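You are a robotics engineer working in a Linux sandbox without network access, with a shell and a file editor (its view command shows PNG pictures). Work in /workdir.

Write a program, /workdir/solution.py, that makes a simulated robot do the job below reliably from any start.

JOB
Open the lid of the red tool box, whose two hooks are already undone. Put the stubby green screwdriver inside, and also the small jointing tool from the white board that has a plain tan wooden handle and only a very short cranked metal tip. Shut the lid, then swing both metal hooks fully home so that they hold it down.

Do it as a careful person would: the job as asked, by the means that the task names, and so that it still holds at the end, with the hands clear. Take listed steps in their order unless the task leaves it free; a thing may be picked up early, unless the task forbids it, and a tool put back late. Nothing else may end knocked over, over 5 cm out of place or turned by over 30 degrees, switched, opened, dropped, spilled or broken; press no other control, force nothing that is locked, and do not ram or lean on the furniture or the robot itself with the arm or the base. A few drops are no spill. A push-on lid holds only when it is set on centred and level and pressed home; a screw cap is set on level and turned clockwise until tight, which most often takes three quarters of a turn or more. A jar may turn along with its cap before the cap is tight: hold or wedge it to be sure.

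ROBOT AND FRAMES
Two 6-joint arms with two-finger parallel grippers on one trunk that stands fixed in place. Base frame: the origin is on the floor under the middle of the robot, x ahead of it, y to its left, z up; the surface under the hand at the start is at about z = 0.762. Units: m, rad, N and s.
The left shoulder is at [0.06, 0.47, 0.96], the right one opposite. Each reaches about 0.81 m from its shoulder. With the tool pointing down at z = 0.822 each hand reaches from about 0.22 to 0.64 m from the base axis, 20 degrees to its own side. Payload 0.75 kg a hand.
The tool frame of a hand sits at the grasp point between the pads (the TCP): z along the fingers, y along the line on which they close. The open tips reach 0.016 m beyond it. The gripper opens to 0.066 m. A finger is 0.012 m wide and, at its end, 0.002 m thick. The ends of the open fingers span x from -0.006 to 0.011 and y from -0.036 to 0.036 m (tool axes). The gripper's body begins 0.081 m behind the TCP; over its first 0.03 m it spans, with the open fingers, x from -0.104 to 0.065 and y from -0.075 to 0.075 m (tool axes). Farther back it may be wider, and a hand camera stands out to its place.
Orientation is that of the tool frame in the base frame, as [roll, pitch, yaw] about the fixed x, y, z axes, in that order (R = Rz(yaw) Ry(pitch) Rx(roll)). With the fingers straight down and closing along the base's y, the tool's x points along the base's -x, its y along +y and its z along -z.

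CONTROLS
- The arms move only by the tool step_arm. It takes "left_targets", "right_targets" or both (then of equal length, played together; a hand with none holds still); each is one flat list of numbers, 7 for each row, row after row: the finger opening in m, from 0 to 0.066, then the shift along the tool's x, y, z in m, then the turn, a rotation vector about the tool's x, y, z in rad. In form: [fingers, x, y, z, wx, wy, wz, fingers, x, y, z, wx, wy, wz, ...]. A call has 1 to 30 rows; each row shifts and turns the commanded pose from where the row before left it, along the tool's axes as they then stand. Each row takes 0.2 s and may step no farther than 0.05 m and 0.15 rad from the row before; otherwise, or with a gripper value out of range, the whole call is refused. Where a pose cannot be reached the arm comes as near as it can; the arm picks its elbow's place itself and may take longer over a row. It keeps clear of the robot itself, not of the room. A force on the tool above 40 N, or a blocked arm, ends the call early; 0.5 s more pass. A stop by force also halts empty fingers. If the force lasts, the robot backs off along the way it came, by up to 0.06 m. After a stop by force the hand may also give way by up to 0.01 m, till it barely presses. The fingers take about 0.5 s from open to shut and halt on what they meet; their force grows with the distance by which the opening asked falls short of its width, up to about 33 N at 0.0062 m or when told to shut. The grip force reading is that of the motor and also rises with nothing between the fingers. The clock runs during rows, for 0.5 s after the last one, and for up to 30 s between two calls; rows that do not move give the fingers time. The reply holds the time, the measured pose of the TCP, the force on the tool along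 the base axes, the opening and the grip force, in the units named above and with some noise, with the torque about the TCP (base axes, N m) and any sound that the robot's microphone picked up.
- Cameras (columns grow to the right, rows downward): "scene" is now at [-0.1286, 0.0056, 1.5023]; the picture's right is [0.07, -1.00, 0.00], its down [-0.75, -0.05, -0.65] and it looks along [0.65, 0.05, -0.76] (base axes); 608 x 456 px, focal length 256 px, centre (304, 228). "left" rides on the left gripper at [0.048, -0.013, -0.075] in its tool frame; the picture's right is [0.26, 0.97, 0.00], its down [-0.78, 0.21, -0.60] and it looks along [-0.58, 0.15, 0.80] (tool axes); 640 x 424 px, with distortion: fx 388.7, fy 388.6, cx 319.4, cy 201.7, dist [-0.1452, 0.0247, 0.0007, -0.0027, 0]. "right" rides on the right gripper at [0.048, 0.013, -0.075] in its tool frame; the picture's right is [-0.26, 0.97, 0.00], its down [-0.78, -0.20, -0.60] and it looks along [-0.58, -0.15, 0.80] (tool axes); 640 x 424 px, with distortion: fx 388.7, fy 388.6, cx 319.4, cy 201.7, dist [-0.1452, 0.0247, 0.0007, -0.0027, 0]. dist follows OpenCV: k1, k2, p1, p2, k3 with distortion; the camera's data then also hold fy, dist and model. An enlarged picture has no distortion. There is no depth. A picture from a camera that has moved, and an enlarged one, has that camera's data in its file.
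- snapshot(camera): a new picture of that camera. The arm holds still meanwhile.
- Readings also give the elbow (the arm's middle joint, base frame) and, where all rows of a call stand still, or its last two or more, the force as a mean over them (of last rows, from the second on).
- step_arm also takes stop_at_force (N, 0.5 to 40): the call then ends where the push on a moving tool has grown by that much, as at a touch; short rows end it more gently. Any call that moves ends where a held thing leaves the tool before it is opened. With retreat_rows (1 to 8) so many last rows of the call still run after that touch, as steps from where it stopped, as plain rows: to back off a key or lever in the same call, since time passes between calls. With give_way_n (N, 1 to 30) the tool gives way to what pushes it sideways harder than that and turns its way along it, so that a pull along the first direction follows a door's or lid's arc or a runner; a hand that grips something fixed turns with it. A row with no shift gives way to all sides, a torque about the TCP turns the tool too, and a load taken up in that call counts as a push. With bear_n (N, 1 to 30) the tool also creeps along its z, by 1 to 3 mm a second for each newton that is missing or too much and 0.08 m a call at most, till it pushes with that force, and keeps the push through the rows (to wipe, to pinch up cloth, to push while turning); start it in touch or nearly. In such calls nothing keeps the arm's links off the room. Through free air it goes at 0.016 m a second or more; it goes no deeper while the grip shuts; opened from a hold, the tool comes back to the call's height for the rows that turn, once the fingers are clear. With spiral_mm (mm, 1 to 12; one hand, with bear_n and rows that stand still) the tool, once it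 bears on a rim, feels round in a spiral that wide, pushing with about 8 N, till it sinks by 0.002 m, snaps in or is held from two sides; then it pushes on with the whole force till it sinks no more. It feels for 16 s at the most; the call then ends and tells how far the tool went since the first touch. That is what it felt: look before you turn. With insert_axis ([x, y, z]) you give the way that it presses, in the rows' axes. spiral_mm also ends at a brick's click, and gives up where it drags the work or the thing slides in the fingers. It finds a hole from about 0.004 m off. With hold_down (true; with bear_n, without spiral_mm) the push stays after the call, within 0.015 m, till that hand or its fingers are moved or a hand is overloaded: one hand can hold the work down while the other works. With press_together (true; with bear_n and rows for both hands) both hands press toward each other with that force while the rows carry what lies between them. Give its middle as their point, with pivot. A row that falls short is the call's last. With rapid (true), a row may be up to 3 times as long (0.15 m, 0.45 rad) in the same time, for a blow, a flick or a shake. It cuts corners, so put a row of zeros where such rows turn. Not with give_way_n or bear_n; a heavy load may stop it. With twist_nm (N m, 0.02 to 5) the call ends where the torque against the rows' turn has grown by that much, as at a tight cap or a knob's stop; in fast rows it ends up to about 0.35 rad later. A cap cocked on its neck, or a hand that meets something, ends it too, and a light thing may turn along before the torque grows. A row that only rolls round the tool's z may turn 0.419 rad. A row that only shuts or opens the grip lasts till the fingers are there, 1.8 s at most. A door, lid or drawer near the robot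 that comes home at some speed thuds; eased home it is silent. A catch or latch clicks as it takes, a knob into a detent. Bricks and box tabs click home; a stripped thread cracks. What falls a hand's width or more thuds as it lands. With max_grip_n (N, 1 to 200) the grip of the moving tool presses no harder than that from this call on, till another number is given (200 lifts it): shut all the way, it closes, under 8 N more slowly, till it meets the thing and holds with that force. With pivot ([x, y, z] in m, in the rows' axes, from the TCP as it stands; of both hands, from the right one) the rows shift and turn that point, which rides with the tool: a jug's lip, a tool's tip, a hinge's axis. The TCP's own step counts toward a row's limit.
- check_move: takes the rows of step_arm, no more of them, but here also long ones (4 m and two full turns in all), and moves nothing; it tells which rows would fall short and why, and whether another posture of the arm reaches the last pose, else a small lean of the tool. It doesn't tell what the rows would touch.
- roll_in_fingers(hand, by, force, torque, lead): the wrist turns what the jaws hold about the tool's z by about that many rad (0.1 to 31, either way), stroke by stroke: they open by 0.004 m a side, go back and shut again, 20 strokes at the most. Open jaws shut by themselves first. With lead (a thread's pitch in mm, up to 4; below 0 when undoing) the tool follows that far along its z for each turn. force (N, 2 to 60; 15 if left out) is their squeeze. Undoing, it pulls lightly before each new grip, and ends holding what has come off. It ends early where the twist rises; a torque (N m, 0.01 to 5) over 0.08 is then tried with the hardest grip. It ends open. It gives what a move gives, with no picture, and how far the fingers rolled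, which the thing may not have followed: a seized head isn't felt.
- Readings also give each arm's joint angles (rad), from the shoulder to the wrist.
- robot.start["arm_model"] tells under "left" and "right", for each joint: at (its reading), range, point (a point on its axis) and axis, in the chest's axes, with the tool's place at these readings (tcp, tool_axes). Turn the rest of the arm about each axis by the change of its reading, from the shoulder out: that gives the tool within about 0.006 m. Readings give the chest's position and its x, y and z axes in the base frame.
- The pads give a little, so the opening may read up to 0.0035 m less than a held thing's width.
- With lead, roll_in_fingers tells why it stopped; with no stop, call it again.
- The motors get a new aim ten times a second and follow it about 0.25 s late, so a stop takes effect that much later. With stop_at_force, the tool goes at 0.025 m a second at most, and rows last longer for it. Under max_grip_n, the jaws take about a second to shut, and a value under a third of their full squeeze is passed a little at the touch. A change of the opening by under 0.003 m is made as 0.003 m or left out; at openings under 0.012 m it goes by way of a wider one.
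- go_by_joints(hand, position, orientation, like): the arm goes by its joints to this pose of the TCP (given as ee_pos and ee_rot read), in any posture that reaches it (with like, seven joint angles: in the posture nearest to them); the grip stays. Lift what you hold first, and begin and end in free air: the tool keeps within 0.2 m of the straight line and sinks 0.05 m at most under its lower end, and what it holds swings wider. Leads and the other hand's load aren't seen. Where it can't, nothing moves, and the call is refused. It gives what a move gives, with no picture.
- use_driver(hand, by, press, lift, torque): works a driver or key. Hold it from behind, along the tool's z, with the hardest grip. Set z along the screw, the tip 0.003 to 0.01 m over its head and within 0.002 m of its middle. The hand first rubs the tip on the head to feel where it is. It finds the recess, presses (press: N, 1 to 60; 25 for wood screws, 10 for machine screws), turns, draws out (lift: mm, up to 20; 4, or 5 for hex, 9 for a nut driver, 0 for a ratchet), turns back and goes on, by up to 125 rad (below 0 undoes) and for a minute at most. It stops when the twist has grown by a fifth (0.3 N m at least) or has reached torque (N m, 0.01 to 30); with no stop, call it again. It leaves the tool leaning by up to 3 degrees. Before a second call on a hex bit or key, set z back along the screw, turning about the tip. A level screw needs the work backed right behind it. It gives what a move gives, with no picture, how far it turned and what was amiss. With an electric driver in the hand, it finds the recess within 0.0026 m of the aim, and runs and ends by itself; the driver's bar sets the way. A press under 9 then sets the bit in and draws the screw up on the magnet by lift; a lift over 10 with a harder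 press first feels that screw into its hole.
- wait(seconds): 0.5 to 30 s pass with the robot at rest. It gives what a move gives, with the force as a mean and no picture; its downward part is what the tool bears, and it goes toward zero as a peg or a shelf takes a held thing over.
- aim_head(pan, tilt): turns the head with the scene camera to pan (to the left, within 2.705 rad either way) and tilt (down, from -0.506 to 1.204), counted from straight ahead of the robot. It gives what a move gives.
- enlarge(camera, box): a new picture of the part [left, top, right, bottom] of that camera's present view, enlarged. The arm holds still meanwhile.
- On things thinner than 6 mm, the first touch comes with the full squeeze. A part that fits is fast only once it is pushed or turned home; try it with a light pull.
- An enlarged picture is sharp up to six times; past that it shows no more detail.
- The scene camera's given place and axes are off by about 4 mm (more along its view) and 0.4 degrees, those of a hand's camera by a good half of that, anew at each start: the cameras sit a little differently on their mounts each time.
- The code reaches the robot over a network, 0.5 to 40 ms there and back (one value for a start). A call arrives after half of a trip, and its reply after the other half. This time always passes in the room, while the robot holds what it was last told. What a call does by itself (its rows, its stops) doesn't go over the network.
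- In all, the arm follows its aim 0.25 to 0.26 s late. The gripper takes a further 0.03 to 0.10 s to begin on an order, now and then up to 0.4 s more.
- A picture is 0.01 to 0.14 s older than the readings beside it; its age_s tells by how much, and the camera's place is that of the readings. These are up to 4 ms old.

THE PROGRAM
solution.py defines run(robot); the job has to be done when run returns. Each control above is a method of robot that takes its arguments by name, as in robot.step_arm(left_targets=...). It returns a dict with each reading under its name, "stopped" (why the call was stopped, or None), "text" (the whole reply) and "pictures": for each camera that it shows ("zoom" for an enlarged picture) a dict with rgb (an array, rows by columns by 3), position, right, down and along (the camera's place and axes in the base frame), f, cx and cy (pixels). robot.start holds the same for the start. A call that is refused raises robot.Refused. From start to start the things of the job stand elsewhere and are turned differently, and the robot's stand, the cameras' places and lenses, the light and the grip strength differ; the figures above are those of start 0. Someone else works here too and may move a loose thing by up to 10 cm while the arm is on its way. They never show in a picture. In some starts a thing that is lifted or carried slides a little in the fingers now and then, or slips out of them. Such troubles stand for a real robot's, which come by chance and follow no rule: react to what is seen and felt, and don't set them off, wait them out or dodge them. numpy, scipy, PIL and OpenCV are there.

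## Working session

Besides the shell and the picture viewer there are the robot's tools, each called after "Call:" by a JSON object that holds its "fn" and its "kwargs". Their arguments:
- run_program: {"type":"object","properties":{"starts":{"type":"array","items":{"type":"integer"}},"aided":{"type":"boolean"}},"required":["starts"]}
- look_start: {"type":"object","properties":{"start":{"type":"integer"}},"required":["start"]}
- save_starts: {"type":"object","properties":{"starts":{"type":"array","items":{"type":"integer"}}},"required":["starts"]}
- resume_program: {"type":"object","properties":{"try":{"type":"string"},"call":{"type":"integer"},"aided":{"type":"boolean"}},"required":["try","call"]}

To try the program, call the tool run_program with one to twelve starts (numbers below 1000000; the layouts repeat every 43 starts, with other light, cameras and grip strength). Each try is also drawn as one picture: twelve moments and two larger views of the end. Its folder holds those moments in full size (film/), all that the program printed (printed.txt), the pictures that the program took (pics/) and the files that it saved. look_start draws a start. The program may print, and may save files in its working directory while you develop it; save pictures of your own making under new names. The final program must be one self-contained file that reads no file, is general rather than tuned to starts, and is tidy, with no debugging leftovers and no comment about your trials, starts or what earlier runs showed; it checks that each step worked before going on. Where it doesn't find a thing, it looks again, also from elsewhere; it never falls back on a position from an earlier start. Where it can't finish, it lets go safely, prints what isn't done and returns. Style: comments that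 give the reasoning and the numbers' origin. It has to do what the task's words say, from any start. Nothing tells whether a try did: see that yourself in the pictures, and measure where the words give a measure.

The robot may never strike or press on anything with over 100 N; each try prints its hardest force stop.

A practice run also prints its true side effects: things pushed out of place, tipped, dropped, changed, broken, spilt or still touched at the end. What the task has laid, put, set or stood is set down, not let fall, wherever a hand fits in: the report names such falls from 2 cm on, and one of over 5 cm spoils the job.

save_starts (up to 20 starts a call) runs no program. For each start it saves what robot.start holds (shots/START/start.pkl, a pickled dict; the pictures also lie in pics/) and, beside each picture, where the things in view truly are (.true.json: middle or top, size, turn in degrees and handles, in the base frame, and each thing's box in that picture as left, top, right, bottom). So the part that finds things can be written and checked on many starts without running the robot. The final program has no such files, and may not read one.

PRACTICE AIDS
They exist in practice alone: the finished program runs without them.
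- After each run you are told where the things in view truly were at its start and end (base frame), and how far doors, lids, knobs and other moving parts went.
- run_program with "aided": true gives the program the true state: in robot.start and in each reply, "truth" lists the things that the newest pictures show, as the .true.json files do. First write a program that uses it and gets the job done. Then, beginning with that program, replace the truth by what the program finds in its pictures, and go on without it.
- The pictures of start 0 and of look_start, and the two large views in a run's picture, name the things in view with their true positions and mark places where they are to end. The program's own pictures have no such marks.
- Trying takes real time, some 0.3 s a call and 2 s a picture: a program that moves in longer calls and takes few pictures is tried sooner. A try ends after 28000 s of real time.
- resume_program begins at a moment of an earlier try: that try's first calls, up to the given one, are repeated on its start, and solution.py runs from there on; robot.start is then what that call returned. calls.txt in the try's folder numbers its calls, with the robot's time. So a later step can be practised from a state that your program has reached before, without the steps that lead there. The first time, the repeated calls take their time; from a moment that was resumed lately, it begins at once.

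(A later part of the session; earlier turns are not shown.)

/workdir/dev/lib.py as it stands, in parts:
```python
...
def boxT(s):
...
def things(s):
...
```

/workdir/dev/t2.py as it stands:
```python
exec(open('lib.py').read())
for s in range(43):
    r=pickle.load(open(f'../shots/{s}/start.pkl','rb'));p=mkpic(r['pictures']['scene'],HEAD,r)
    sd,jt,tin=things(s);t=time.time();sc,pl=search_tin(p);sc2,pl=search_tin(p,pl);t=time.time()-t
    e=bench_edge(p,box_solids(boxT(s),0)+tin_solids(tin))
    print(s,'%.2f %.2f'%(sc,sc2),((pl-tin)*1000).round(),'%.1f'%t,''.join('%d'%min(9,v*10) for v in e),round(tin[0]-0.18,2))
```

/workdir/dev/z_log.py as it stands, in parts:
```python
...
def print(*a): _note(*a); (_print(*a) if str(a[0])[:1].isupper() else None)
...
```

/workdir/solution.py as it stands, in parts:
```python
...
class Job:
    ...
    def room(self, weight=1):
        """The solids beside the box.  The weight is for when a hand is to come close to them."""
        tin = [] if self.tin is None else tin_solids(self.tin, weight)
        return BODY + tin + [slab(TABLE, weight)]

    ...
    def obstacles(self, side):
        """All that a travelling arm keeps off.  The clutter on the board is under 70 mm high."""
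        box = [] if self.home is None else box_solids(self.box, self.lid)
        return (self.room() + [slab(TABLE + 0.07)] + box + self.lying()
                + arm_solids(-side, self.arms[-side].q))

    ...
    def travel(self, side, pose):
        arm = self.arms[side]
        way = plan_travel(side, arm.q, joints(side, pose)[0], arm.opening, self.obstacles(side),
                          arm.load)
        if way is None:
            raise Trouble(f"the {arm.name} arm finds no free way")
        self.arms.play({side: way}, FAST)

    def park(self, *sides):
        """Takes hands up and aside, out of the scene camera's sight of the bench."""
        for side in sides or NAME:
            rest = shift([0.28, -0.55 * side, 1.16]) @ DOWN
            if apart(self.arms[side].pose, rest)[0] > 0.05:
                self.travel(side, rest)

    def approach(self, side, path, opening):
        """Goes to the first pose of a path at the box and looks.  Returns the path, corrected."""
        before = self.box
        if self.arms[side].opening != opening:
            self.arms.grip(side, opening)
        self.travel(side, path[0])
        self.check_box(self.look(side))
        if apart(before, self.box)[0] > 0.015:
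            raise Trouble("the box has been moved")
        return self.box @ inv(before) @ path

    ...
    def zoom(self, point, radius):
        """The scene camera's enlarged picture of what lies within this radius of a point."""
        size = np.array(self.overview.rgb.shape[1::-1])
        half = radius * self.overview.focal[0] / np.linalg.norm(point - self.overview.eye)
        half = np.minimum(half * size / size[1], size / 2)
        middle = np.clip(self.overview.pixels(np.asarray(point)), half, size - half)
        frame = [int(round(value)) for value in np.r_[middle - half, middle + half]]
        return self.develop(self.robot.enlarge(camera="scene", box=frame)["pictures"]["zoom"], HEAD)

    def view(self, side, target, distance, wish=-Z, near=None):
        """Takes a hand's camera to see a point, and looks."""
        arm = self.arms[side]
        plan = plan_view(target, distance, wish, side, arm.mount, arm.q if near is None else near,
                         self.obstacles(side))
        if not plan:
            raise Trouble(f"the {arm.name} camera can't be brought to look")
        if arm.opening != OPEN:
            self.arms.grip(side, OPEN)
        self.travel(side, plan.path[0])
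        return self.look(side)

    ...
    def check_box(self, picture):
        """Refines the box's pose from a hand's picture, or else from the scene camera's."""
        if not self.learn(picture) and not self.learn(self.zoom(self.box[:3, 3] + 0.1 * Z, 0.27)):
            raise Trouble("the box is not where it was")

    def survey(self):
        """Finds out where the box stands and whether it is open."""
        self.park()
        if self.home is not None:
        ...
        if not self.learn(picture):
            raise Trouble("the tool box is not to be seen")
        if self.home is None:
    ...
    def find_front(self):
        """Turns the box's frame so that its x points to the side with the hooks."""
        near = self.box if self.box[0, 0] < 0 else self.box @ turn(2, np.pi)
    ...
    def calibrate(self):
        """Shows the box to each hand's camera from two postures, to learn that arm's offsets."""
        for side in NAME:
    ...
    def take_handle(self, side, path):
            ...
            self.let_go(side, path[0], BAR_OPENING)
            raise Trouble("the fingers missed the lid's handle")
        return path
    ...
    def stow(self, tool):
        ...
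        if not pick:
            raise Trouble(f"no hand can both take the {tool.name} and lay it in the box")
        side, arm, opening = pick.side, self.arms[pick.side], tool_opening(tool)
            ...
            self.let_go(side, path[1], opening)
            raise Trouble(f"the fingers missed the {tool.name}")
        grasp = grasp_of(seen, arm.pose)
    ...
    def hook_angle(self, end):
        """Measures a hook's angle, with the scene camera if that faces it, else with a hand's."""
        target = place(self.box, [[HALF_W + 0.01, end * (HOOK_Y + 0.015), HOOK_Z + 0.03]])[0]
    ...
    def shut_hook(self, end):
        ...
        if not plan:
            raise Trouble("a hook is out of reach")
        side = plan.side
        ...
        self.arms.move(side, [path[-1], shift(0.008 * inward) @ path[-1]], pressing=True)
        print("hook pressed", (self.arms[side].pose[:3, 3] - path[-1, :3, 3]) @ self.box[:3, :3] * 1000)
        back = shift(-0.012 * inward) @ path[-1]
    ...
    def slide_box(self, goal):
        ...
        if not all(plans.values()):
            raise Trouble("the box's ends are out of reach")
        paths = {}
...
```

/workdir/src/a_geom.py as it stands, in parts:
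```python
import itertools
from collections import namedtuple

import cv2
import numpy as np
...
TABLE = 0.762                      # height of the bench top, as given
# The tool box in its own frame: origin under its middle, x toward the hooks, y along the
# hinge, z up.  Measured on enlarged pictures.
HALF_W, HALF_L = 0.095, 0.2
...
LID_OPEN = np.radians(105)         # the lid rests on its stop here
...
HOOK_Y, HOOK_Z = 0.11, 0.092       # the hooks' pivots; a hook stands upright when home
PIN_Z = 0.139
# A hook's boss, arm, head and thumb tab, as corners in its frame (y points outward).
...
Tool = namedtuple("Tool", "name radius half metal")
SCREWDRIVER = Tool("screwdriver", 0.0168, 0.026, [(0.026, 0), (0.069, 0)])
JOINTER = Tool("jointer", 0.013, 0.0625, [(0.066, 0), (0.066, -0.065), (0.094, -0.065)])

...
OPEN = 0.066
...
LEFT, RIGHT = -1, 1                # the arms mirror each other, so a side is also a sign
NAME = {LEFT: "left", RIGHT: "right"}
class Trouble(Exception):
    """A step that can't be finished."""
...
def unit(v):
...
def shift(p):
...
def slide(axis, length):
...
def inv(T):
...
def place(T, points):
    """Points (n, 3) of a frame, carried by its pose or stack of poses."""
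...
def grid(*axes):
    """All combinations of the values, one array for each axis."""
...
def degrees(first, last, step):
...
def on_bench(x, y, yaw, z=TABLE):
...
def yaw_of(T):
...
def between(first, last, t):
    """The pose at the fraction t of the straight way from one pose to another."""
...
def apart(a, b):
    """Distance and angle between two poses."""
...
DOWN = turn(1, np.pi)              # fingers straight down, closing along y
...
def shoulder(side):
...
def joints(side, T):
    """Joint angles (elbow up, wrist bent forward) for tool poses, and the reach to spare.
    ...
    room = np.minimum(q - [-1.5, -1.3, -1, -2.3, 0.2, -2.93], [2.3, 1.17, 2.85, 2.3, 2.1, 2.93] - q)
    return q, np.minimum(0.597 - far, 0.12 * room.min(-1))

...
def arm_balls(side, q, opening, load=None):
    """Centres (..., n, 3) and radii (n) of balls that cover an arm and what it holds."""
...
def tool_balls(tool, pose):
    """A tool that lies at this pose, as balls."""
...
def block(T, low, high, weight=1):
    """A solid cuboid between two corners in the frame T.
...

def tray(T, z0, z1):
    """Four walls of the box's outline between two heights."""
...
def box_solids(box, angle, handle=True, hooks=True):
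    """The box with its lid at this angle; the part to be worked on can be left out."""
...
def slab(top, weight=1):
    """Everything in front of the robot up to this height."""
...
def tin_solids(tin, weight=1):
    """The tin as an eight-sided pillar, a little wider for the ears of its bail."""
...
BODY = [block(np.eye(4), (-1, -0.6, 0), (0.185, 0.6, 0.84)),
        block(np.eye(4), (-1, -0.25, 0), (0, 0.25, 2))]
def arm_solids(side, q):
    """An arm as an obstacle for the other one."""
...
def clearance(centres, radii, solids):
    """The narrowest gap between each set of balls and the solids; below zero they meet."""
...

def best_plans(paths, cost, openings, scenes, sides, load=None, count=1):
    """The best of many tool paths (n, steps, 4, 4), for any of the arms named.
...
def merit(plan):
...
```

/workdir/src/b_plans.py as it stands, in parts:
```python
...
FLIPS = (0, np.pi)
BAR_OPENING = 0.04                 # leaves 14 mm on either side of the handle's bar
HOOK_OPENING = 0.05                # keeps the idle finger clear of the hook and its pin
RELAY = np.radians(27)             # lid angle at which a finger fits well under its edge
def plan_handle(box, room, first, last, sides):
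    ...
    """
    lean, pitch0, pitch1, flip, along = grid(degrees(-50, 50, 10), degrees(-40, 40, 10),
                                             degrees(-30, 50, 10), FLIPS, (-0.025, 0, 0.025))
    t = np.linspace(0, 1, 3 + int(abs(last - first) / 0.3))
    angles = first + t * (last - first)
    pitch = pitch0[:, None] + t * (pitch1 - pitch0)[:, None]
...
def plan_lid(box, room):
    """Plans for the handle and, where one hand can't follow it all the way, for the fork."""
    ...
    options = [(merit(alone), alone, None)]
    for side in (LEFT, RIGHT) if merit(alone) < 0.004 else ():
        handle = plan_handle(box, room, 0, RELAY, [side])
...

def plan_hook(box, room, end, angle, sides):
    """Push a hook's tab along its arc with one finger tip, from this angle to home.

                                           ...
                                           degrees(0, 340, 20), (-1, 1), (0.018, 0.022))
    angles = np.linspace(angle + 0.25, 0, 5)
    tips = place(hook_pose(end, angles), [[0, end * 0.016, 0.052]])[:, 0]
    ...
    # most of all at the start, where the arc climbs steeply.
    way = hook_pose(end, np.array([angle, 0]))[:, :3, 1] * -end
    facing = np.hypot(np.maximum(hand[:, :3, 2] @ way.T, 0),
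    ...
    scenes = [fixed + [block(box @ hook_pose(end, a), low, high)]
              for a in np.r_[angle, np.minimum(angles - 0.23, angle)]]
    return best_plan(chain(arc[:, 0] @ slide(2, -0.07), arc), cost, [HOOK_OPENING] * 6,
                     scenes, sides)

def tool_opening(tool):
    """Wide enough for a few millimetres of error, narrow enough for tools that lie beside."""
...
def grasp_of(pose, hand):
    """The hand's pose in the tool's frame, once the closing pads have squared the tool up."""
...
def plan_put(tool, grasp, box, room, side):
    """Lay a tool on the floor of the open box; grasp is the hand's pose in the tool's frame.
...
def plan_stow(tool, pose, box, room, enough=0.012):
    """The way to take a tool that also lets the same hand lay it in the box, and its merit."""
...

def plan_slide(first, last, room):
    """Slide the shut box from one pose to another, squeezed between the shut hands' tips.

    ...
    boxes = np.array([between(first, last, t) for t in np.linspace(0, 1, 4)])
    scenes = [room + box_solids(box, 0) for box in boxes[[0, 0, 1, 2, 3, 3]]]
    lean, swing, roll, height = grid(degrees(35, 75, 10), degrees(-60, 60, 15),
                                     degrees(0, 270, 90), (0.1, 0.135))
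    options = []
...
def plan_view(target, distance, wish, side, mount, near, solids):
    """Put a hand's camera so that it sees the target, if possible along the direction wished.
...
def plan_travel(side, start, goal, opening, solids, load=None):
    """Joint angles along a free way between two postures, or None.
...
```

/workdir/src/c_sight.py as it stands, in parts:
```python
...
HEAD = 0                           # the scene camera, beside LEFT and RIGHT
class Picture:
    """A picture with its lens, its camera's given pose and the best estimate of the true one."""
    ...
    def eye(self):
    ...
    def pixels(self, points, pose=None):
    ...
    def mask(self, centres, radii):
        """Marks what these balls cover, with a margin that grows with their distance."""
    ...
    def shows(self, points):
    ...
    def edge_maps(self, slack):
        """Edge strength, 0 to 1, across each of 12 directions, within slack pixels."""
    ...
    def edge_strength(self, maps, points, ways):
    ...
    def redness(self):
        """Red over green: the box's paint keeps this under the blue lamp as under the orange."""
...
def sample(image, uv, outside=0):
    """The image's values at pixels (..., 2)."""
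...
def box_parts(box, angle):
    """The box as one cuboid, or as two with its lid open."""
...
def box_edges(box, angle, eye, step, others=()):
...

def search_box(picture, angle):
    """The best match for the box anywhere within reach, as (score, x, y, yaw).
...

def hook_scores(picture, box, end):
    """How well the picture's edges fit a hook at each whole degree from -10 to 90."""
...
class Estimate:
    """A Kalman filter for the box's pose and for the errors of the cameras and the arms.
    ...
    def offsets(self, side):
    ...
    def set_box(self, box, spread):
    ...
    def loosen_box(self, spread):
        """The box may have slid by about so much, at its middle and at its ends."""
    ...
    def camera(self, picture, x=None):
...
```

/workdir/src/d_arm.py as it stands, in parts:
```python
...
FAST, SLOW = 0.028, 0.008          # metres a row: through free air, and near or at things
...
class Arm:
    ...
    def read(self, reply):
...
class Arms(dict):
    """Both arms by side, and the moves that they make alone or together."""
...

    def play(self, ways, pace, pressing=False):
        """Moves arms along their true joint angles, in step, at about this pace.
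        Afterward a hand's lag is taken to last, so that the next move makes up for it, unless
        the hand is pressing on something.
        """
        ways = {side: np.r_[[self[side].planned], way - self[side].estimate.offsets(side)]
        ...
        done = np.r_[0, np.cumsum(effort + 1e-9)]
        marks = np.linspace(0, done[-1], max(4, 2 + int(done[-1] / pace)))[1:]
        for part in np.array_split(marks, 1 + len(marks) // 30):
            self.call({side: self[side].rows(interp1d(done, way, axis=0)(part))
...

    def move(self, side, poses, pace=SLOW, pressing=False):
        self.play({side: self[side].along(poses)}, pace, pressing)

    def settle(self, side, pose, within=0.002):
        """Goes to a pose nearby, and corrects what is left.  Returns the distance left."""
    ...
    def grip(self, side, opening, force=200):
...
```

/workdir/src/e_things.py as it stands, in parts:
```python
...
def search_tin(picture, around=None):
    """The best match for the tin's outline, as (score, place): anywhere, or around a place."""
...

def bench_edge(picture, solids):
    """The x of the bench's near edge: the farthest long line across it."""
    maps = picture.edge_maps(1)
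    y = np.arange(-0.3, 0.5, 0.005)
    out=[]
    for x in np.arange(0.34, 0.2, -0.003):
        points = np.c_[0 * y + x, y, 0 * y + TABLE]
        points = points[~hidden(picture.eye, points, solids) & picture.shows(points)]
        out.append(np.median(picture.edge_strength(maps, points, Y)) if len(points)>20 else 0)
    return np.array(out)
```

View /workdir/view/a.png

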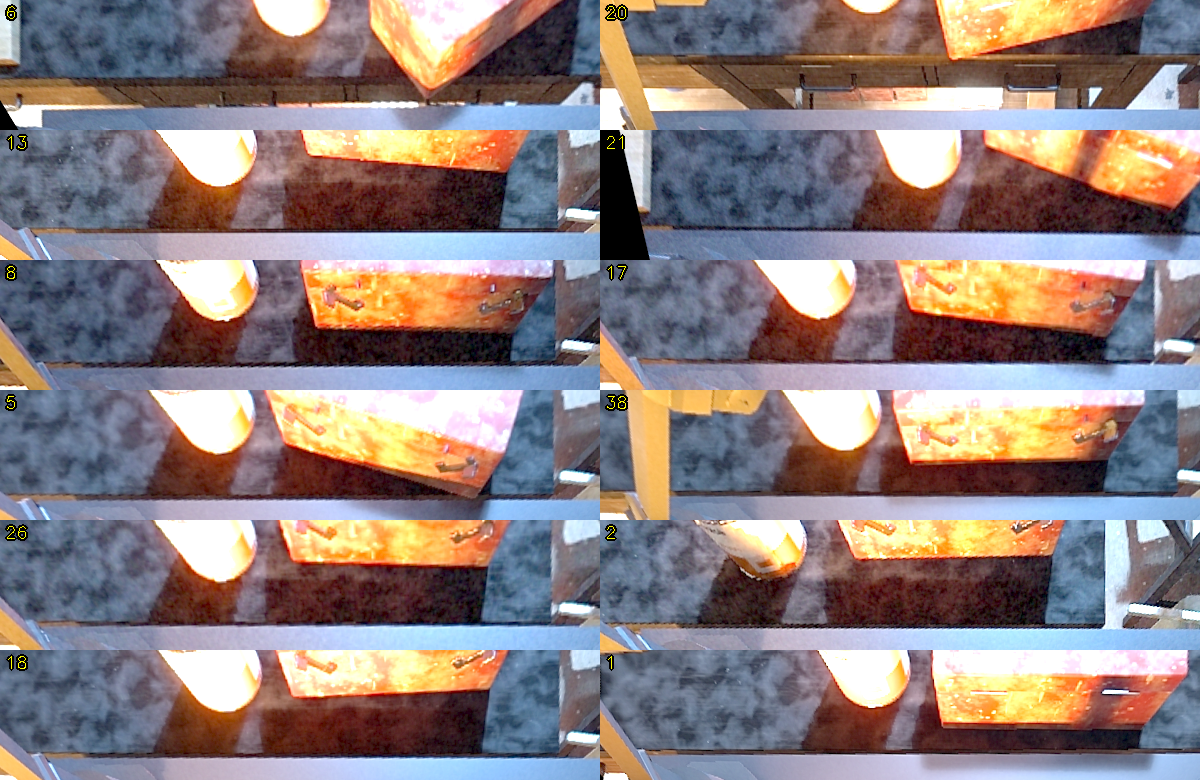

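```bash
cd /workdir/dev; python - <<'E'
import re
f='/workdir/src/e_things.py';s=open(f).read()
s=s[:s.index('def bench_edge')]+'''def bench_edge(picture, solids):
    """The x of the bench's near edge: the farthest long line across it."""
    maps = picture.edge_maps(1)
    y = np.arange(-0.4, 0.7, 0.005)
    out=[]
    for x in np.arange(0.36, 0.2, -0.003):
        points = np.c_[0 * y + x, y, 0 * y + TABLE]
        points = points[(clearance(points[:, None], 0.05, solids) > 0) & picture.shows(points)]
        out.append(np.median(picture.edge_strength(maps, points, Y)) if len(points)>20 else 0)
    return np.array(out)
'''
open(f,'w').write(s)
E
python t2.py | awk '{print $1,$(NF-1),$NF}'
```

```text
0 121222111111222333333211111122332222222222223467888874 0.2
1 333333221112222223332222222222222332112211235667888741 0.2
2 222211122222222222233332222222222222222222222223568888 0.2
3 443221222334444444442111211122222332222212246788888874 0.2
4 333333333222233232233221211222222212222222235678888874 0.2
5 323333223221112222222322112212111222222222222223456888 0.2
6 322322222222233222333322222235666544555422112246888877 0.25
7 333223211111222333333222111111222222222112112225678888 0.2
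8 222121111222223333443332221111112233222222222246788888 0.2
9 121111111223444343222111111112222333222222345688888753 0.2
10 222222211122222222332111111111122222212211122346788874 0.2
11 221222222111111122322222221122223322222222222223568888 0.2
12 232111111111223333332221111112212211111111223578888750 0.2
13 322321112222233333332222222122222222222222234578888410 0.2
14 222222221111123333223222211111112233322222222457888876 0.2
15 211122122333234333322122222222222222222222222467888862 0.2
16 444333332222333333323322211111222222222222223566788888 0.2
17 211111112133333433333211111122223322222322234678888863 0.2
18 333333222111122222333221211111111111111122212224678888 0.2
19 433332111122222222333221122222222221222222245678888621 0.2
20 333232212222234666655654433211211124577776322122235777 0.3
21 333322222222222223333222222212222222222223345788888521 0.2
22 333222222223333333322322222233333332222234567888886100 0.2
23 333322222222222222333222222222222221112222346788887400 0.2
24 333333332222222222333222211111111112222222112224568888 0.2
25 333332222223323333333332322222222222222222234567888875 0.2
26 333332222122222334333332222222222222333332223457888887 0.2
27 332221111223233343443321121112111122222222222234688888 0.2
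28 222212222222233322211111111122222222222222234578888621 0.2
29 112112222322343442221211122222222222332222334678888611 0.2
30 322212112223323332222222111212233322212223245678887400 0.2
31 222111111112111111111111111101111111111111122467888751 0.2
32 222111000011233322333111111111222333223322223468888885 0.2
33 233221111112222323322222212222222222222222234567888732 0.2
34 333222122222323333333322222222212122122222223467888863 0.2
35 222211100101223333322211111111111122222222222256788887 0.2
36 211000112221212121221111110001122222111111111235788875 0.2
37 222111222111122222222222111111112222222122112224567888 0.2
38 000000000000000000433211222211111122221122211235788887 0.2
39 443321111222323433333222221121222222222222222345788888 0.2
40 221111232223433222212112222122222222222223357888886211 0.2
41 211111122333222211121111111112222223322222223578888873 0.2
42 112222223343322321101112222222232233222234568888740000 0.2
```

```bash
cd /workdir; python - <<'E'
def sub(f,a,b,n=1):
    s=open(f).read();assert s.count(a)>=1,(f,a);open(f,'w').write(s.replace(a,b) if n==0 else s.replace(a,b,n))
g='src/a_geom.py'
sub(g,'[(0.026, 0), (0.069, 0)])','((0.026, 0), (0.069, 0)))')
sub(g,'[(0.066, 0), (0.066, -0.065), (0.094, -0.065)])','((0.066, 0), (0.066, -0.065), (0.094, -0.065)))\nTOOLS = SCREWDRIVER, JOINTER')
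sub(g,'PIN_Z = 0.139','HOOK_UNDONE = np.radians(50)       # an undone hook rests on its stop here, leaning outward\nPIN_Z = 0.139')
sub(g,'0.597 - far','0.587 - far')
sub(g,'from collections import namedtuple\n','from collections import namedtuple\nfrom functools import lru_cache, partial\n')
sub(g,'def tray(T','''def tool_solid(tool, pose):
    balls = tool_balls(tool, np.eye(4))
    return block(pose, (balls[:, :3] - balls[:, 3:]).min(0), (balls[:, :3] + balls[:, 3:]).max(0))


def tray(T''')
p='src/b_plans.py'
sub(p,'''    lean, pitch0, pitch1, flip, along = grid(degrees(-50, 50, 10), degrees(-40, 40, 10),
                                             degrees(-30, 50, 10), FLIPS, (-0.025, 0, 0.025))
''','''    lean, pitch0, pitch1, flip, along = grid(degrees(-50, 50, 10), degrees(-40, 40, 10),
                                             degrees(-30, 50, 10), FLIPS, (-0.025, 0, 0.025))
    along = along * (1 + 0.5 * (along * lean < -0.005))    # tips that lean inward miss the posts
''')
sub(p,'merit(alone) < 0.004','merit(alone) < 0.008')
sub(p,'def plan_hook(box, room, end, angle, sides):','def plan_hook(box, room, end):')
sub(p,'from this angle to home','from undone to home')
sub(p,'    angles = np.linspace(angle + 0.25, 0, 5)','    angles = np.linspace(HOOK_UNDONE + 0.25, 0, 5)')
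sub(p,'np.array([angle, 0])','np.array([HOOK_UNDONE, 0])')
sub(p,'np.r_[angle, np.minimum(angles - 0.23, angle)]]','np.r_[HOOK_UNDONE, np.minimum(angles - 0.23, HOOK_UNDONE)]]')
sub(p,'''[HOOK_OPENING] * 6,
                     scenes, sides)''','[HOOK_OPENING] * 6, scenes)')
sub(g,'def best_plans(paths, cost, openings, scenes, sides, load=None, count=1):','def best_plans(paths, cost, openings, scenes, sides=(LEFT, RIGHT), load=None, count=1):')
sub(p,'def plan_slide(first, last, room):','def plan_slide(first, last, lid, room):')
sub(p,'Slide the shut box','Slide the box')
sub(p,'box_solids(box, 0) for box in boxes[[0','box_solids(box, lid) for box in boxes[[0')
sub(p,'(0.1, 0.135))','(0.1,) if lid else (0.1, 0.135))')
e='src/e_things.py'
s=open(e).read()
s=s[:s.index('def bench_edge')]+'''def bench_edge(picture, solids):
    """The x of the bench's near edge: the farthest long line across it, else the robot's deck."""
    maps = picture.edge_maps(1)
    y = np.arange(-0.4, 0.7, 0.005)
    for x in np.arange(0.36, 0.22, -0.003):
        points = np.c_[0 * y + x, y, 0 * y + TABLE]
        points = points[(clearance(points[:, None], 0.05, solids) > 0) & picture.shows(points)]
        if len(points) > 20 and np.median(picture.edge_strength(maps, points, Y)) > 0.55:
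            break
    return x
'''
open(e,'w').write(s)
d='src/d_arm.py'
sub(d,'def play(self, ways, pace, pressing=False):','def play(self, ways, pace, pressing=False, ease=0):')
sub(d,'''        the hand is pressing on something.
''','''        the hand is pressing on something.  The last bit, as long as ease, goes at a quarter pace.
''')
sub(d,'''        marks = np.linspace(0, done[-1], max(4, 2 + int(done[-1] / pace)))[1:]
''','''        done += 3 * np.maximum(done - max(done[-1] - ease, 0), 0)
        marks = np.linspace(0, done[-1], max(4, 2 + int(done[-1] / pace)))[1:]
''')
sub(d,'''    def move(self, side, poses, pace=SLOW, pressing=False):
        self.play({side: self[side].along(poses)}, pace, pressing)
''','''    def move(self, side, poses, pace=SLOW, pressing=False, ease=0):
        self.play({side: self[side].along(poses)}, pace, pressing, ease)

    def follow(self, side, path, pace=SLOW, ease=0):
        """Goes along a path from where the hand has got to on it."""
        nearest = np.linalg.norm(path[:, :3, 3] - self[side].pose[:3, 3], axis=1).argmin()
        self.move(side, path[min(nearest + 1, len(path) - 1):], pace, ease=ease)
''')
E
cat > src/f_job.py <<'E'


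# ---------------------------------------------------------------- the job
LID, ENDS = "lid", (-1, 1)         # pieces of work are named by this, by a tool or by a hook's end
Held = namedtuple("Held", "tool side grasp way_back")


class Job:
    def __init__(self, robot):
        self.robot = robot
        self.estimate = Estimate()
        self.arms = Arms(robot, self.estimate)
        self.overview = Picture(robot.start["pictures"]["scene"], HEAD, None)
        self.home = None                   # where the box belongs
        self.tin = self.edge = None
        self.calibrated = False
        self.lid = 0
        self.places = {}                   # of the tools outside the box, as last seen
        self.stowed = {}                   # of those laid in it, in its frame
        self.held = None
        self.pushes = dict.fromkeys(ENDS, 0)
        self.hooked = set()
        self.way_out = []                  # the moves that take the hands safely off their work

    @property
    def box(self):
        return self.estimate.box

    # ------------------------------------------------------------ what is in the way
    def room(self, weight=1, but=None):
        """The solids beside the box.  The weight is for when a hand is to come close to them."""
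        tin = [] if self.tin is None else tin_solids(self.tin, weight)
        tools = [tool_solid(tool, pose) for tool, pose in self.places.items() if tool is not but]
        return BODY + tin + tools + [slab(TABLE, weight)]

    def room_for(self, tool, box):
        """What a hand that stows a tool has to mind."""
        return self.room(3, tool) + [tool_solid(t, box @ pose) for t, pose in self.stowed.items()]

    def obstacles(self, side):
        """All that a travelling arm keeps off.  The clutter on the board is under 70 mm high."""
        box = [] if self.home is None else box_solids(self.box, self.lid)
        return self.room() + [slab(TABLE + 0.07)] + box + arm_solids(-side, self.arms[-side].q)

    # ------------------------------------------------------------ getting about
    def travel(self, side, pose):
        arm = self.arms[side]
        way = plan_travel(side, arm.q, joints(side, pose)[0], arm.opening, self.obstacles(side),
                          arm.load)
        if way is None:
            raise Trouble(f"the {arm.name} arm finds no free way")
        self.arms.play({side: way}, FAST)

    def park(self, *sides):
        """Takes hands up and aside, out of the scene camera's sight of the bench."""
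        for side in sides or NAME:
            rest = shift([0.28, -0.55 * side, 1.16]) @ DOWN
            if apart(self.arms[side].pose, rest)[0] > 0.05:
                self.travel(side, rest)

    def approach(self, side, path, opening):
        """Goes to the first pose of a path at the box and looks.  Returns the path, corrected."""
        before = self.box
        self.arms.open(side, opening)
        self.travel(side, path[0])
        self.check_box(self.look(side))
        if apart(before, self.box)[0] > 0.015:
            raise Trouble("the box has been moved")
        return self.box @ inv(before) @ path

    def letting_go(self, side, opening, path):
        return [partial(self.arms.open, side, opening),
                partial(self.arms.follow, side, path, 2 * SLOW)]

    def leave(self, way_out=None):
        """Takes the hands off their work.  If that is interrupted, a further call goes on."""
        self.way_out = way_out or self.way_out
        while self.way_out:
            self.way_out[0]()
            del self.way_out[0]

    # ------------------------------------------------------------ looking
    def develop(self, data, camera):
        picture = Picture(data, camera, self.arms[camera].motors if camera else None)
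        picture.pose = self.estimate.camera(picture)
        balls = [arm_balls(side, arm.q, arm.width, arm.load) for side, arm in self.arms.items()]
        picture.mask(*(np.concatenate(part) for part in zip(*balls)))
        return picture

    def look(self, side):
        return self.develop(self.robot.snapshot(camera=NAME[side])["pictures"][NAME[side]], side)

    def zoom(self, point, radius):
        """The scene camera's enlarged picture of what lies within this radius of a point."""
        size = np.array(self.overview.rgb.shape[1::-1])
        half = radius * self.overview.focal[0] / np.linalg.norm(point - self.overview.eye)
        half = np.minimum(half * size / size[1], size / 2)
        middle = np.clip(self.overview.pixels(np.asarray(point)), half, size - half)
        frame = [int(round(value)) for value in np.r_[middle - half, middle + half]]
        return self.develop(self.robot.enlarge(camera="scene", box=frame)["pictures"]["zoom"], HEAD)

    def view(self, side, target, distance, wish=-Z, near=None):
        """Takes a hand's camera to see a point, and looks."""
        arm = self.arms[side]
        plan = plan_view(target, distance, wish, side, arm.mount, arm.q if near is None else near,
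                         self.obstacles(side))
        if not plan:
            raise Trouble(f"the {arm.name} camera can't be brought to look")
        self.arms.open(side, OPEN)
        self.travel(side, plan.path[0])
        return self.look(side)

    def learn(self, picture):
        tin = [] if self.tin is None else tin_solids(self.tin)
        return self.estimate.learn(picture, self.lid, BODY[:1] + tin)

    def check_box(self, picture):
        """Refines the box's pose from a hand's picture, or else from the scene camera's."""
        if not self.learn(picture) and not self.learn(self.zoom(self.box[:3, 3] + 0.1 * Z, 0.27)):
            raise Trouble("the box is not where it was")

    def survey(self):
        """Finds out where the box stands and whether it is open."""
        self.park()
        if self.home is not None:
            picture = self.zoom(self.box[:3, 3] + 0.1 * Z, 0.29)
            self.lid = lid_seen(picture, self.box)
            self.estimate.loosen_box(0.004)
            if self.learn(picture):
                return
        picture = self.zoom([0.42, 0, TABLE + 0.1], 0.4)
        _, x, y, yaw, self.lid = max((*search_box(picture, angle), angle)
                                     for angle in ((0,) if self.home is None else (0, LID_OPEN)))
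        before = self.box
        if self.home is not None and not self.lid and np.cos(yaw - yaw_of(before)) < 0:
            yaw += np.pi
        self.estimate.set_box(on_bench(x, y, yaw), 0.01)
        if not self.learn(picture):
            self.estimate.set_box(before, 0.01)
            raise Trouble("the tool box is not to be seen")
        if self.home is None:
            self.find_front()
            self.home = self.box

    def find_front(self):
        """Turns the box's frame so that its x points to the side with the hooks."""
        self.estimate.x[2] += np.pi * (self.box[0, 0] > 0)
        picture = self.zoom(place(self.box, [[HALF_W, 0, 0.1]])[0], 0.17)
        self.learn(picture)
        scores = [hook_scores(picture, self.box, end) for end in ENDS]
        note("front", [(float(s.max().round(2)), float(np.median(s).round(2)), int(s.argmax() - 10)) for s in scores])
        self.estimate.x[2] -= np.pi * (np.mean([s.max() - np.median(s) for s in scores]) < 0.12)

    def find_tin(self):
        """Finds the tin, the one tall thing beside the box, and the bench's near edge."""
        picture = self.zoom([0.42, 0.1, TABLE + 0.1], 0.4)
        self.learn(picture)
        score, self.tin = search_tin(picture, search_tin(picture)[1])
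        self.edge = bench_edge(picture, box_solids(self.box, self.lid) + tin_solids(self.tin))
        note("tin", score, self.tin, self.edge)

    def calibrate(self):
        """Shows the box to each hand's camera from two postures, to learn that arm's offsets."""
        for side in NAME:
            middle = self.box[:3, 3] + 0.1 * Z
            inward = unit((middle - shoulder(side)) * [1, 1, 0])
            for wish in (0.7 * inward - Z, 0.5 * np.cross(inward, Z) * side - 0.2 * inward - Z):
                self.check_box(self.view(side, middle - 0.04 * inward, 0.33, wish))
            self.park(side)
        self.calibrated = True

    # ------------------------------------------------------------ the lid
    def take_handle(self, side, path):
        path = self.approach(side, path, BAR_OPENING)
        self.way_out[:0] = self.letting_go(side, BAR_OPENING, path[1::-1])
        self.arms.move(side, between(path[0], path[1], 0.6))
        self.arms.settle(side, path[1])
        if not 0.005 < self.arms.grip(side, 0, 20) < 0.017:
            raise Trouble("the fingers missed the lid's handle")
        return path

    def lowering(self, side, path):
        """The moves that ease the lid home by its handle and let go; path begins where it is held."""
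        return [partial(self.arms.follow, side, path[:-1], ease=0.025),
                *self.letting_go(side, BAR_OPENING, path[-2:])]

    def raising(self, side, swing):
        """The moves that carry the lid to wide open on the forked fingers and draw them off."""
        return [partial(self.arms.follow, side, swing[2:-1], ease=0.015),
                partial(self.arms.follow, side, swing[-2:], 2 * SLOW)]

    def lid_plans(self):
        """Plans for the handle and the fork, with their paths in the box's frame."""
        ease, *plans = plan_lid(self.box, self.room())
        if ease < -0.5:
            raise Trouble("the lid is out of reach")
        return [plan and plan._replace(path=inv(self.box) @ plan.path) for plan in plans]

    def open_lid(self):
        handle, fork = self.lid_plans()
        path = self.take_handle(handle.side, self.box @ handle.path)
        self.way_out = self.lowering(handle.side, path[-2::-1])
        self.arms.move(handle.side, path[2:-1], ease=0 if fork else 0.015)
        self.estimate.loosen_box(0.002)
        way_out = self.letting_go(handle.side, BAR_OPENING, path[-2:])
        if fork:
            self.lid = RELAY
            self.arms.settle(handle.side, path[-2], 0.003)
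            swing = self.approach(fork.side, self.box @ fork.path, OPEN)
            self.way_out[:0] = self.letting_go(fork.side, OPEN, swing[2::-1])
            self.arms.move(fork.side, between(swing[0], swing[1], 0.4))
            self.arms.move(fork.side, swing[1:3])
            way_out += [partial(self.park, handle.side), *self.raising(fork.side, swing)]
        self.leave(way_out)
        self.lid = LID_OPEN

    def shut_lid(self):
        handle, fork = self.lid_plans()
        way_out = []
        if fork:
            swing = self.approach(fork.side, self.box @ fork.path[::-1], OPEN)[::-1]
            self.way_out = self.raising(fork.side, swing)
            self.arms.move(fork.side, between(swing[-1], swing[-2], 0.4))
            self.arms.move(fork.side, swing[-2:1:-1])
            self.arms.settle(fork.side, swing[2], 0.003)
            self.lid = RELAY
            self.estimate.loosen_box(0.002)
            way_out = [partial(self.arms.follow, fork.side, swing[2::-1]),
                       partial(self.park, fork.side)]
        path = self.take_handle(handle.side, self.box @ handle.path[::-1])
        self.leave(way_out + self.lowering(handle.side, path[1:]))
        self.lid = 0

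    # ------------------------------------------------------------ the tools
    def pick(self, tool):
        pose = self.places[tool]
        _, pick = plan_stow(tool, pose, self.box, self.room_for(tool, self.box))
        if not pick:
            raise Trouble(f"no hand can both take the {tool.name} and lay it in the box")
        side, arm, opening = pick.side, self.arms[pick.side], tool_opening(tool)
        path, near = inv(pose) @ pick.path, joints(side, pick.path[0])[0]
        self.spot(tool, self.view(side, pose[:3, 3], 0.22, near=near))
        self.travel(side, self.places[tool] @ path[0])
        self.spot(tool, self.look(side))
        self.way_out = self.letting_go(side, opening, self.places[tool] @ path[2::-1])
        self.arms.settle(side, self.places[tool] @ path[1], 0.004)
        self.spot(tool, self.look(side))
        path = self.places[tool] @ path
        self.arms.open(side, opening)
        self.arms.settle(side, path[2])
        width = self.arms.grip(side, 0)
        note("grip", tool.name, width)
        if abs(width - 2 * tool.radius) > 0.008:
            raise Trouble(f"the fingers missed the {tool.name}")
        grasp = grasp_of(self.places.pop(tool), arm.pose)
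        arm.load = tool_balls(tool, inv(grasp))
        self.held = Held(tool, side, grasp, path[:1:-1])
        self.leave([partial(self.arms.follow, side, path[2:], 2 * SLOW)])

    def check_grip(self):
        """Makes sure that the tool is still between the fingers."""
        tool, side, grasp, _ = self.held
        arm = self.arms[side]
        if abs(arm.width - 2 * tool.radius) > 0.009:
            self.held = arm.load = None
            raise Trouble(f"the {tool.name} has slipped out of the fingers")

    def lay(self, way):
        """Lowers the held tool along a way, from the first pose of it, and lets go."""
        tool, side, grasp, _ = self.held
        arm = self.arms[side]
        self.way_out = [partial(self.arms.follow, side, way[::-1], 2 * SLOW)]
        self.arms.move(side, between(way[-2], way[-1], 0.5) if len(way) == 2 else way[1:-1], 2 * SLOW)
        self.arms.settle(side, way[-1], 0.003)
        self.check_grip()
        laid = arm.pose @ inv(grasp)
        self.held = arm.load = None
        self.leave(self.letting_go(side, tool_opening(tool), way[::-1]))
        return laid

    def put(self):
        tool, side, grasp, _ = self.held
        self.check_grip()
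        put = self.lid and plan_put(tool, grasp, self.box, self.room_for(tool, self.box), side)
        if not put:
            self.put_back()
            raise Trouble(f"the {tool.name} can't be laid in the box as it was held")
        self.stowed[tool] = inv(self.box) @ self.lay(self.approach(side, put.path[::-1], 0))
        self.learn(self.look(side))

    def put_back(self):
        tool, side, _, way_back = self.held
        self.travel(side, way_back[0])
        self.places[tool] = self.lay(way_back)

    # ------------------------------------------------------------ the hooks
    def hook_angle(self, end):
        """Measures a hook's angle, with the scene camera if that faces it, else with a hand's."""
        target = place(self.box, [[HALF_W + 0.01, end * (HOOK_Y + 0.015), HOOK_Z + 0.03]])[0]
        if self.box[0, 0] < 0:
            self.park()
            picture = self.zoom(target, 0.12)
        else:
            side = LEFT if end * self.box[1, 1] > 0 else RIGHT
            self.park(-side)
            picture = self.view(side, target, 0.2, -self.box[:3, 0] - Z)
        self.learn(picture)
        scores = hook_scores(picture, self.box, end)
        note("hook", end, scores.max().round(2), np.median(scores).round(2), scores.argmax() - 10)
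        return np.radians(scores.argmax() - 10)

    def shut_hook(self, end):
        plan = plan_hook(self.box, self.room(), end)
        if not plan:
            raise Trouble("a hook is out of reach")
        side = plan.side
        path = self.approach(side, plan.path, HOOK_OPENING)
        inward = -end * self.box[:3, 1]
        back = shift(-0.012 * inward) @ path[-1]
        self.way_out = [partial(self.arms.follow, side, path[::-1])]
        self.arms.move(side, between(path[0], path[1], 0.4))
        self.arms.settle(side, path[1], 0.003)
        self.arms.move(side, path[2:-1])
        self.pushes[end] += 1
        beyond = 0.005 + 0.003 * self.pushes[end]
        self.arms.move(side, [path[-1], shift(beyond * inward) @ path[-1]], pressing=True)
        note("hook pressed", (self.arms[side].pose[:3, 3] - path[-1, :3, 3]) @ self.box[:3, :3] * 1000)
        self.leave([partial(self.arms.move, side, [back, back @ slide(2, -0.06)], 2 * SLOW)])
        self.estimate.loosen_box(0.003)
        if self.hook_angle(end) > np.radians(6):
            raise Trouble("a hook is not fully home")
        self.hooked.add(end)

    # ------------------------------------------------------------ sliding the box
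    def ease(self, box, work):
        """The merit of the best way to do a piece of work with the box standing here."""
        if work == LID:
            return plan_lid(box, self.room())[0]
        if work in ENDS:
            return merit(plan_hook(box, self.room(), work))
        return plan_stow(work, self.places[work], box, self.room_for(work, box), 0.008)[0]

    def stands(self, overhang):
        """Free places for the box, about square to the robot, the nearest first."""
        x, y, yaw = grid(np.arange(0.3, 0.43, 0.02), self.box[1, 3] + np.arange(-0.06, 0.1, 0.03),
                         degrees(-20, 20, 10) + np.pi * (self.box[0, 0] < 0))
        boxes = on_bench(x, y, yaw)
        outline = np.array(grid((-HALF_W, HALF_W), np.linspace(-HALF_L, HALF_L, 21), [0.03])).T
        outline = np.r_[outline, np.array(grid(np.linspace(-0.08, 0.08, 9), (-HALF_L, HALF_L), [0.03])).T]
        now, then = place(self.box, outline), place(boxes, outline)
        free = ((clearance(then, 0, self.room()[:-1]) > 0.012)
                & (then[..., 0].max(1) < now[:, 0].max() + 0.005)       # the board lies beyond
                & (x - HALF_W > self.edge - overhang))
        return boxes[free][np.argsort(np.linalg.norm(then - now, axis=2).mean(1)[free])]

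    def choose_stand(self, now, later):
        """The nearest place where this work can be done, and if possible the later work too."""
        stands = self.stands(0.02 if LID in now else 0.06)

        @lru_cache(None)
        def ease(index, work):
            if work is None:
                return plan_slide(self.box, stands[index], self.lid, self.room())[0]
            return self.ease(stands[index], work)

        for works, wanted in ((later + now, 0.007), (now, 0.007), (later + now, 0.003), (now, 0.002)):
            for index, stand in enumerate(stands):
                if all(ease(index, work) > wanted for work in works) and ease(index, None) > 0.002:
                    return stand
        return None

    def make_room(self, now, later=()):
        """Slides the box if the work can't be done where it stands.  Tells whether it did."""
        if all(self.ease(self.box, work) > 0.002 for work in now):
            return False
        stand = self.choose_stand(now, later)
        if stand is not None:
            self.slide_box(stand)
        return stand is not None

    def slide_box(self, goal):
        _, plans = plan_slide(self.box, goal, self.lid, self.room())
        if not all(plans.values()):
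            raise Trouble("the box's ends are out of reach")
        first = self.box
        for plan in plans.values():
            self.arms.grip(plan.side, 0, 10)
            self.travel(plan.side, plan.path[0])
        self.check_box(self.zoom(self.box[:3, 3] + 0.1 * Z, 0.27))
        if apart(first, self.box)[0] > 0.008:
            raise Trouble("the box has been moved")
        ways = np.array([between(first, goal, t) for t in (0, 0, 1 / 3, 2 / 3, 1, 1)])[:, :3, 1]

        def together(steps, depth, pace=SLOW, pressing=True):
            self.arms.play({plan.side: self.arms[plan.side].along(
                shift(-end * depth * ways[steps]) @ plan.path[steps])
                for end, plan in plans.items()}, pace, pressing)
            note("slide", [((self.arms[p.side].pose[:3, 3] - p.path[steps[-1], :3, 3]) @ between(first, goal, np.clip((steps[-1] - 1) / 3, 0, 1))[:3, :3] * 1000).round(1) for p in plans.values()])

        def let_go():
            for end, plan in plans.items():
                pose = shift(0.02 * end * ways[2]) @ self.arms[plan.side].pose
                self.arms.move(plan.side, [pose, slide(2, 0.04) @ pose], 2 * SLOW)

        self.way_out = [let_go]
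        together([1], 0, pressing=False)
        together([1], 0.03)
        self.estimate.set_box(goal, 0.015)
        together([2, 3, 4], 0.03, SLOW / 2)
        together([4], 0)
        self.leave([partial(together, [5], 0, pressing=False)])
        note("goal", goal[:2, 3], np.degrees(yaw_of(goal)))

    # ------------------------------------------------------------ the order of things
    def advance(self):
        """Looks how things stand and does the next step.  Tells whether all is done."""
        self.leave()
        self.survey()
        missing = tuple(tool for tool in TOOLS if tool not in self.stowed)
        undone = tuple(end for end in ENDS if end not in self.hooked)
        if self.tin is None:
            self.find_tin()
        if not self.calibrated:
            self.calibrate()
        elif self.held:
            self.put()
        elif missing:
            for tool in missing[:1] if self.lid else missing:
                self.find(tool)
            self.park()
            if self.make_room((LID,) + (missing[:1] if self.lid else missing), undone):
                pass
            elif self.lid:
                self.pick(missing[0])
                self.put()
            else:
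                self.open_lid()
        elif self.lid:
            if not self.make_room((LID,), undone):
                self.shut_lid()
        elif undone:
            if not self.make_room(undone[:1], undone[1:]):
                self.shut_hook(undone[0])
        elif apart(self.box, self.home)[0] > 0.03 or apart(self.box, self.home)[1] > 0.3:
            self.slide_box(self.home)
        else:
            return True
        return False


def run(robot):
    job = Job(robot)
    troubles = 0
    for _ in range(30):
        try:
            if job.advance():
                return
        except Trouble as trouble:
            print(f"Trouble: {trouble}")
            troubles += 1
            if troubles > 4:
                break
    print("Not done")
E
python - <<'E'
def sub(f,a,b,n=1):
    s=open(f).read();assert s.count(a)>=1,(f,a);open(f,'w').write(s.replace(a,b) if n==0 else s.replace(a,b,n))
d='/workdir/src/d_arm.py'
open(d,'a').write('''
    def open(self, side, opening):
        if self[side].opening != opening:
            self.grip(side, opening)
''')
c='/workdir/src/c_sight.py'
s=open(c).read()
a=s.index('def search_box');b=s.index('def hook_scores')
s=s[:a]+'''def box_scores(picture, maps, angle, box, moves):
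    """How well the picture fits the box when that is shifted by each of these moves (n, 3).

    Its edges should be edges in the picture, with red inside them.
    """
    red = np.clip(picture.redness(), 0, 0.35) * picture.free + 0.1 * (1 - picture.free)
    points, ways = box_edges(box, angle, picture.eye, 0.025)
    lattice = np.array(grid((0.12, 0.88), np.linspace(0.04, 0.96, 7), (0.12, 0.88))).T
    inside = np.concatenate([place(T, low + lattice * np.subtract(high, low))
                             for T, low, high in box_parts(box, angle)])
    return (picture.edge_strength(maps, points + moves[:, None], ways).mean(1)
            + 1.5 * sample(red, picture.pixels(inside + moves[:, None])).mean(1))


def search_box(picture, angle):
    """The best match for the box anywhere within reach, as (score, x, y, yaw)."""

    def best(maps, x, y, yaw, moves):
        scores = box_scores(picture, maps, angle, on_bench(x, y, yaw), moves)
        return scores.max(), *((x, y) + moves[scores.argmax(), :2]), yaw

    scale = picture.focal[0] / 256
    coarse, fine = picture.edge_maps(round(2 * scale)), picture.edge_maps(round(0.7 * scale))
    far = np.array(grid(np.arange(-0.14, 0.26, 0.014), np.arange(-0.45, 0.45, 0.014), [0])).T
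    near = np.array(grid(*[np.linspace(-0.02, 0.02, 11)] * 2, [0])).T
    found = sorted(best(coarse, 0.4, 0, yaw, far) for yaw in degrees(-90, 266 if angle else 86, 4))
    return max(best(fine, x, y, yaw + by, near)
               for _, x, y, yaw in found[-6:] for by in degrees(-3, 3, 1.5))


def lid_seen(picture, box):
    """Whether the picture fits the box better with its lid shut or wide open: that angle."""
    maps = picture.edge_maps(4)
    near = np.array(grid(*[np.linspace(-0.02, 0.02, 9)] * 2, [0])).T
    scores = [box_scores(picture, maps, angle, box, near).max() for angle in (0, LID_OPEN)]
    note("lid", np.round(scores, 2))
    return LID_OPEN * np.argmax(scores)


'''+s[b:]
open(c,'w').write(s)
E
cat > dev/stand.py <<'E'
exec(open('lib.py').read())
note=print
class R: pass
def job_at(s):
    r=R();r.start=pickle.load(open(f'../shots/{s}/start.pkl','rb'));j=Job(r);j.estimate.set_box(boxT(s),0);sd,jt,tin=things(s)
    j.tin=np.array(tin);j.edge=tin[0]-0.16;j.places={SCREWDRIVER:sd,JOINTER:jt};j.home=j.box
    def sl(goal):
        print('-> %.2f %+.2f %3.0f [%.0f]'%(goal[0,3],goal[1,3]-j.home[1,3],np.degrees(np.arctan(goal[1,0]/goal[0,0])),1000*plan_slide(j.box,goal,0,j.room())[0]),end=' ');j.estimate.set_box(goal,0)
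    j.slide_box=sl;return j
if __name__=='__main__':
  for s in [int(a) for a in sys.argv[1:]]:
    j=job_at(s);t=time.time();print('A' if j.box[0,0]<0 else 'B','%2d %.2f %3.0f'%(s,j.box[0,3],np.degrees(np.arctan(j.box[1,0]/j.box[0,0]))),end=' ')
    j.make_room((LID,)+TOOLS,ENDS);f=lambda w:'%.0f'%max(-9,1000*j.ease(j.box,w))
    print('lid',f(LID),'fork' if plan_lid(j.box,j.room())[2] else 'one','sd',f(SCREWDRIVER),'j',f(JOINTER),end=' | ');j.places={}
    for u in (ENDS,ENDS[1:]):j.make_room(u[:1],u[1:]);print('h',f(u[0]),end=' ')
    d=apart(j.box,j.home)
    if d[0]>0.03 or d[1]>0.3:j.slide_box(j.home)
    print('t=%.0f'%(time.time()-t),flush=True)
E
cd dev; export OMP_NUM_THREADS=1; (timeout 550 python stand.py 0 1 4 6 10 13 15 20 5 12 22 > /tmp/f0 2>&1 & timeout 550 python stand.py 21 23 25 29 34 35 36 39 40 33 3 8 19 > /tmp/f1 2>&1; wait); cat /tmp/f0 /tmp/f1
```

```text
B  0 0.41 -17 -> 0.38 +0.00 -10 [18] lid 21 fork sd 9 j 16 | h 18 h 7 t=17
B  1 0.35  -0 lid 16 fork sd 14 j 17 | h 18 h 9 t=3
B  4 0.39 -21 -> 0.32 -0.03   0 [6] lid 20 fork sd 12 j 17 | h 18 h 8 -> 0.39 +0.00 -21 [18] t=22
B  6 0.41  37 -> 0.38 +0.00  20 [19] lid 8 one sd 7 j 8 | -> 0.38 +0.00  10 [20] h 10 h -9 -> 0.41 +0.00  37 [19] t=63
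B 10 0.38 -39 -> 0.38 +0.00 -10 [3] lid 21 fork sd 12 j 17 | h 17 h 8 -> 0.38 +0.00 -39 [11] t=14
B 13 0.44  -5 lid 8 one sd 10 j 17 | h 15 -> 0.42 +0.03   0 [18] h 9 -> 0.44 +0.00  -5 [18] t=4
B 15 0.40  13 -> 0.38 +0.00  10 [18] lid 21 fork sd 17 j 14 | h 8 h 17 t=8
B 20 0.45  13 lid 9 one sd 11 j -9 | -> 0.42 +0.00   0 [18] h 11 -> 0.36 -0.03  20 [17] h 7 -> 0.45 +0.00  13 [18] t=130
A  5 0.36 -17 lid 8 one sd 17 j 17 | h 9 h 14 t=3
A 12 0.41 -25 lid 11 one sd 9 j 17 | h 17 h 18 t=3
A 22 0.36 -19 lid 11 one sd 17 j 17 | h 9 h 15 t=2
B 21 0.41 -21 lid 10 one sd -9 j 17 | h 18 h -9 t=244
B 23 0.37 -21 lid 17 fork sd 4 j 14 | h 18 -> 0.36 +0.00   0 [15] h 10 -> 0.37 +0.00 -21 [15] t=13
B 25 0.45 -10 -> 0.38 +0.00  10 [5] lid 9 one sd 11 j 14 | h 10 h 9 -> 0.45 +0.00 -10 [18] t=14
B 29 0.41   8 lid 20 fork sd 17 j 14 | h 4 h 16 t=3
B 34 0.36  22 -> 0.36 +0.00  10 [17] lid 21 fork sd 17 j 14 | h 12 h 8 t=10
B 35 0.42  11 -> 0.40 +0.00   0 [16] lid 13 fork sd 14 j 17 | h 16 h 9 t=8
B 36 0.36 -17 lid 21 fork sd 12 j 14 | h 18 -> 0.36 +0.00 -10 [18] h 11 t=17
B 39 0.41  20 -> 0.38 +0.00  10 [20] lid 8 one sd 12 j 15 | h 10 h 12 -> 0.41 +0.00  20 [20] t=9
B 40 0.42  -9 lid 20 fork sd 14 j 17 | h 17 -> 0.40 +0.00   0 [18] h 9 t=5
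A 33 0.36  23 lid 17 fork sd 17 j 17 | h 11 h 18 t=3
A  3 0.38   6 lid 10 fork sd 10 j 17 | h 17 h 14 t=2
A  8 0.38  -2 lid 14 fork sd 16 j 17 | h 16 h 11 t=3
A 19 0.37  -6 lid 8 fork sd 13 j 17 | h 16 h 8 t=3
```

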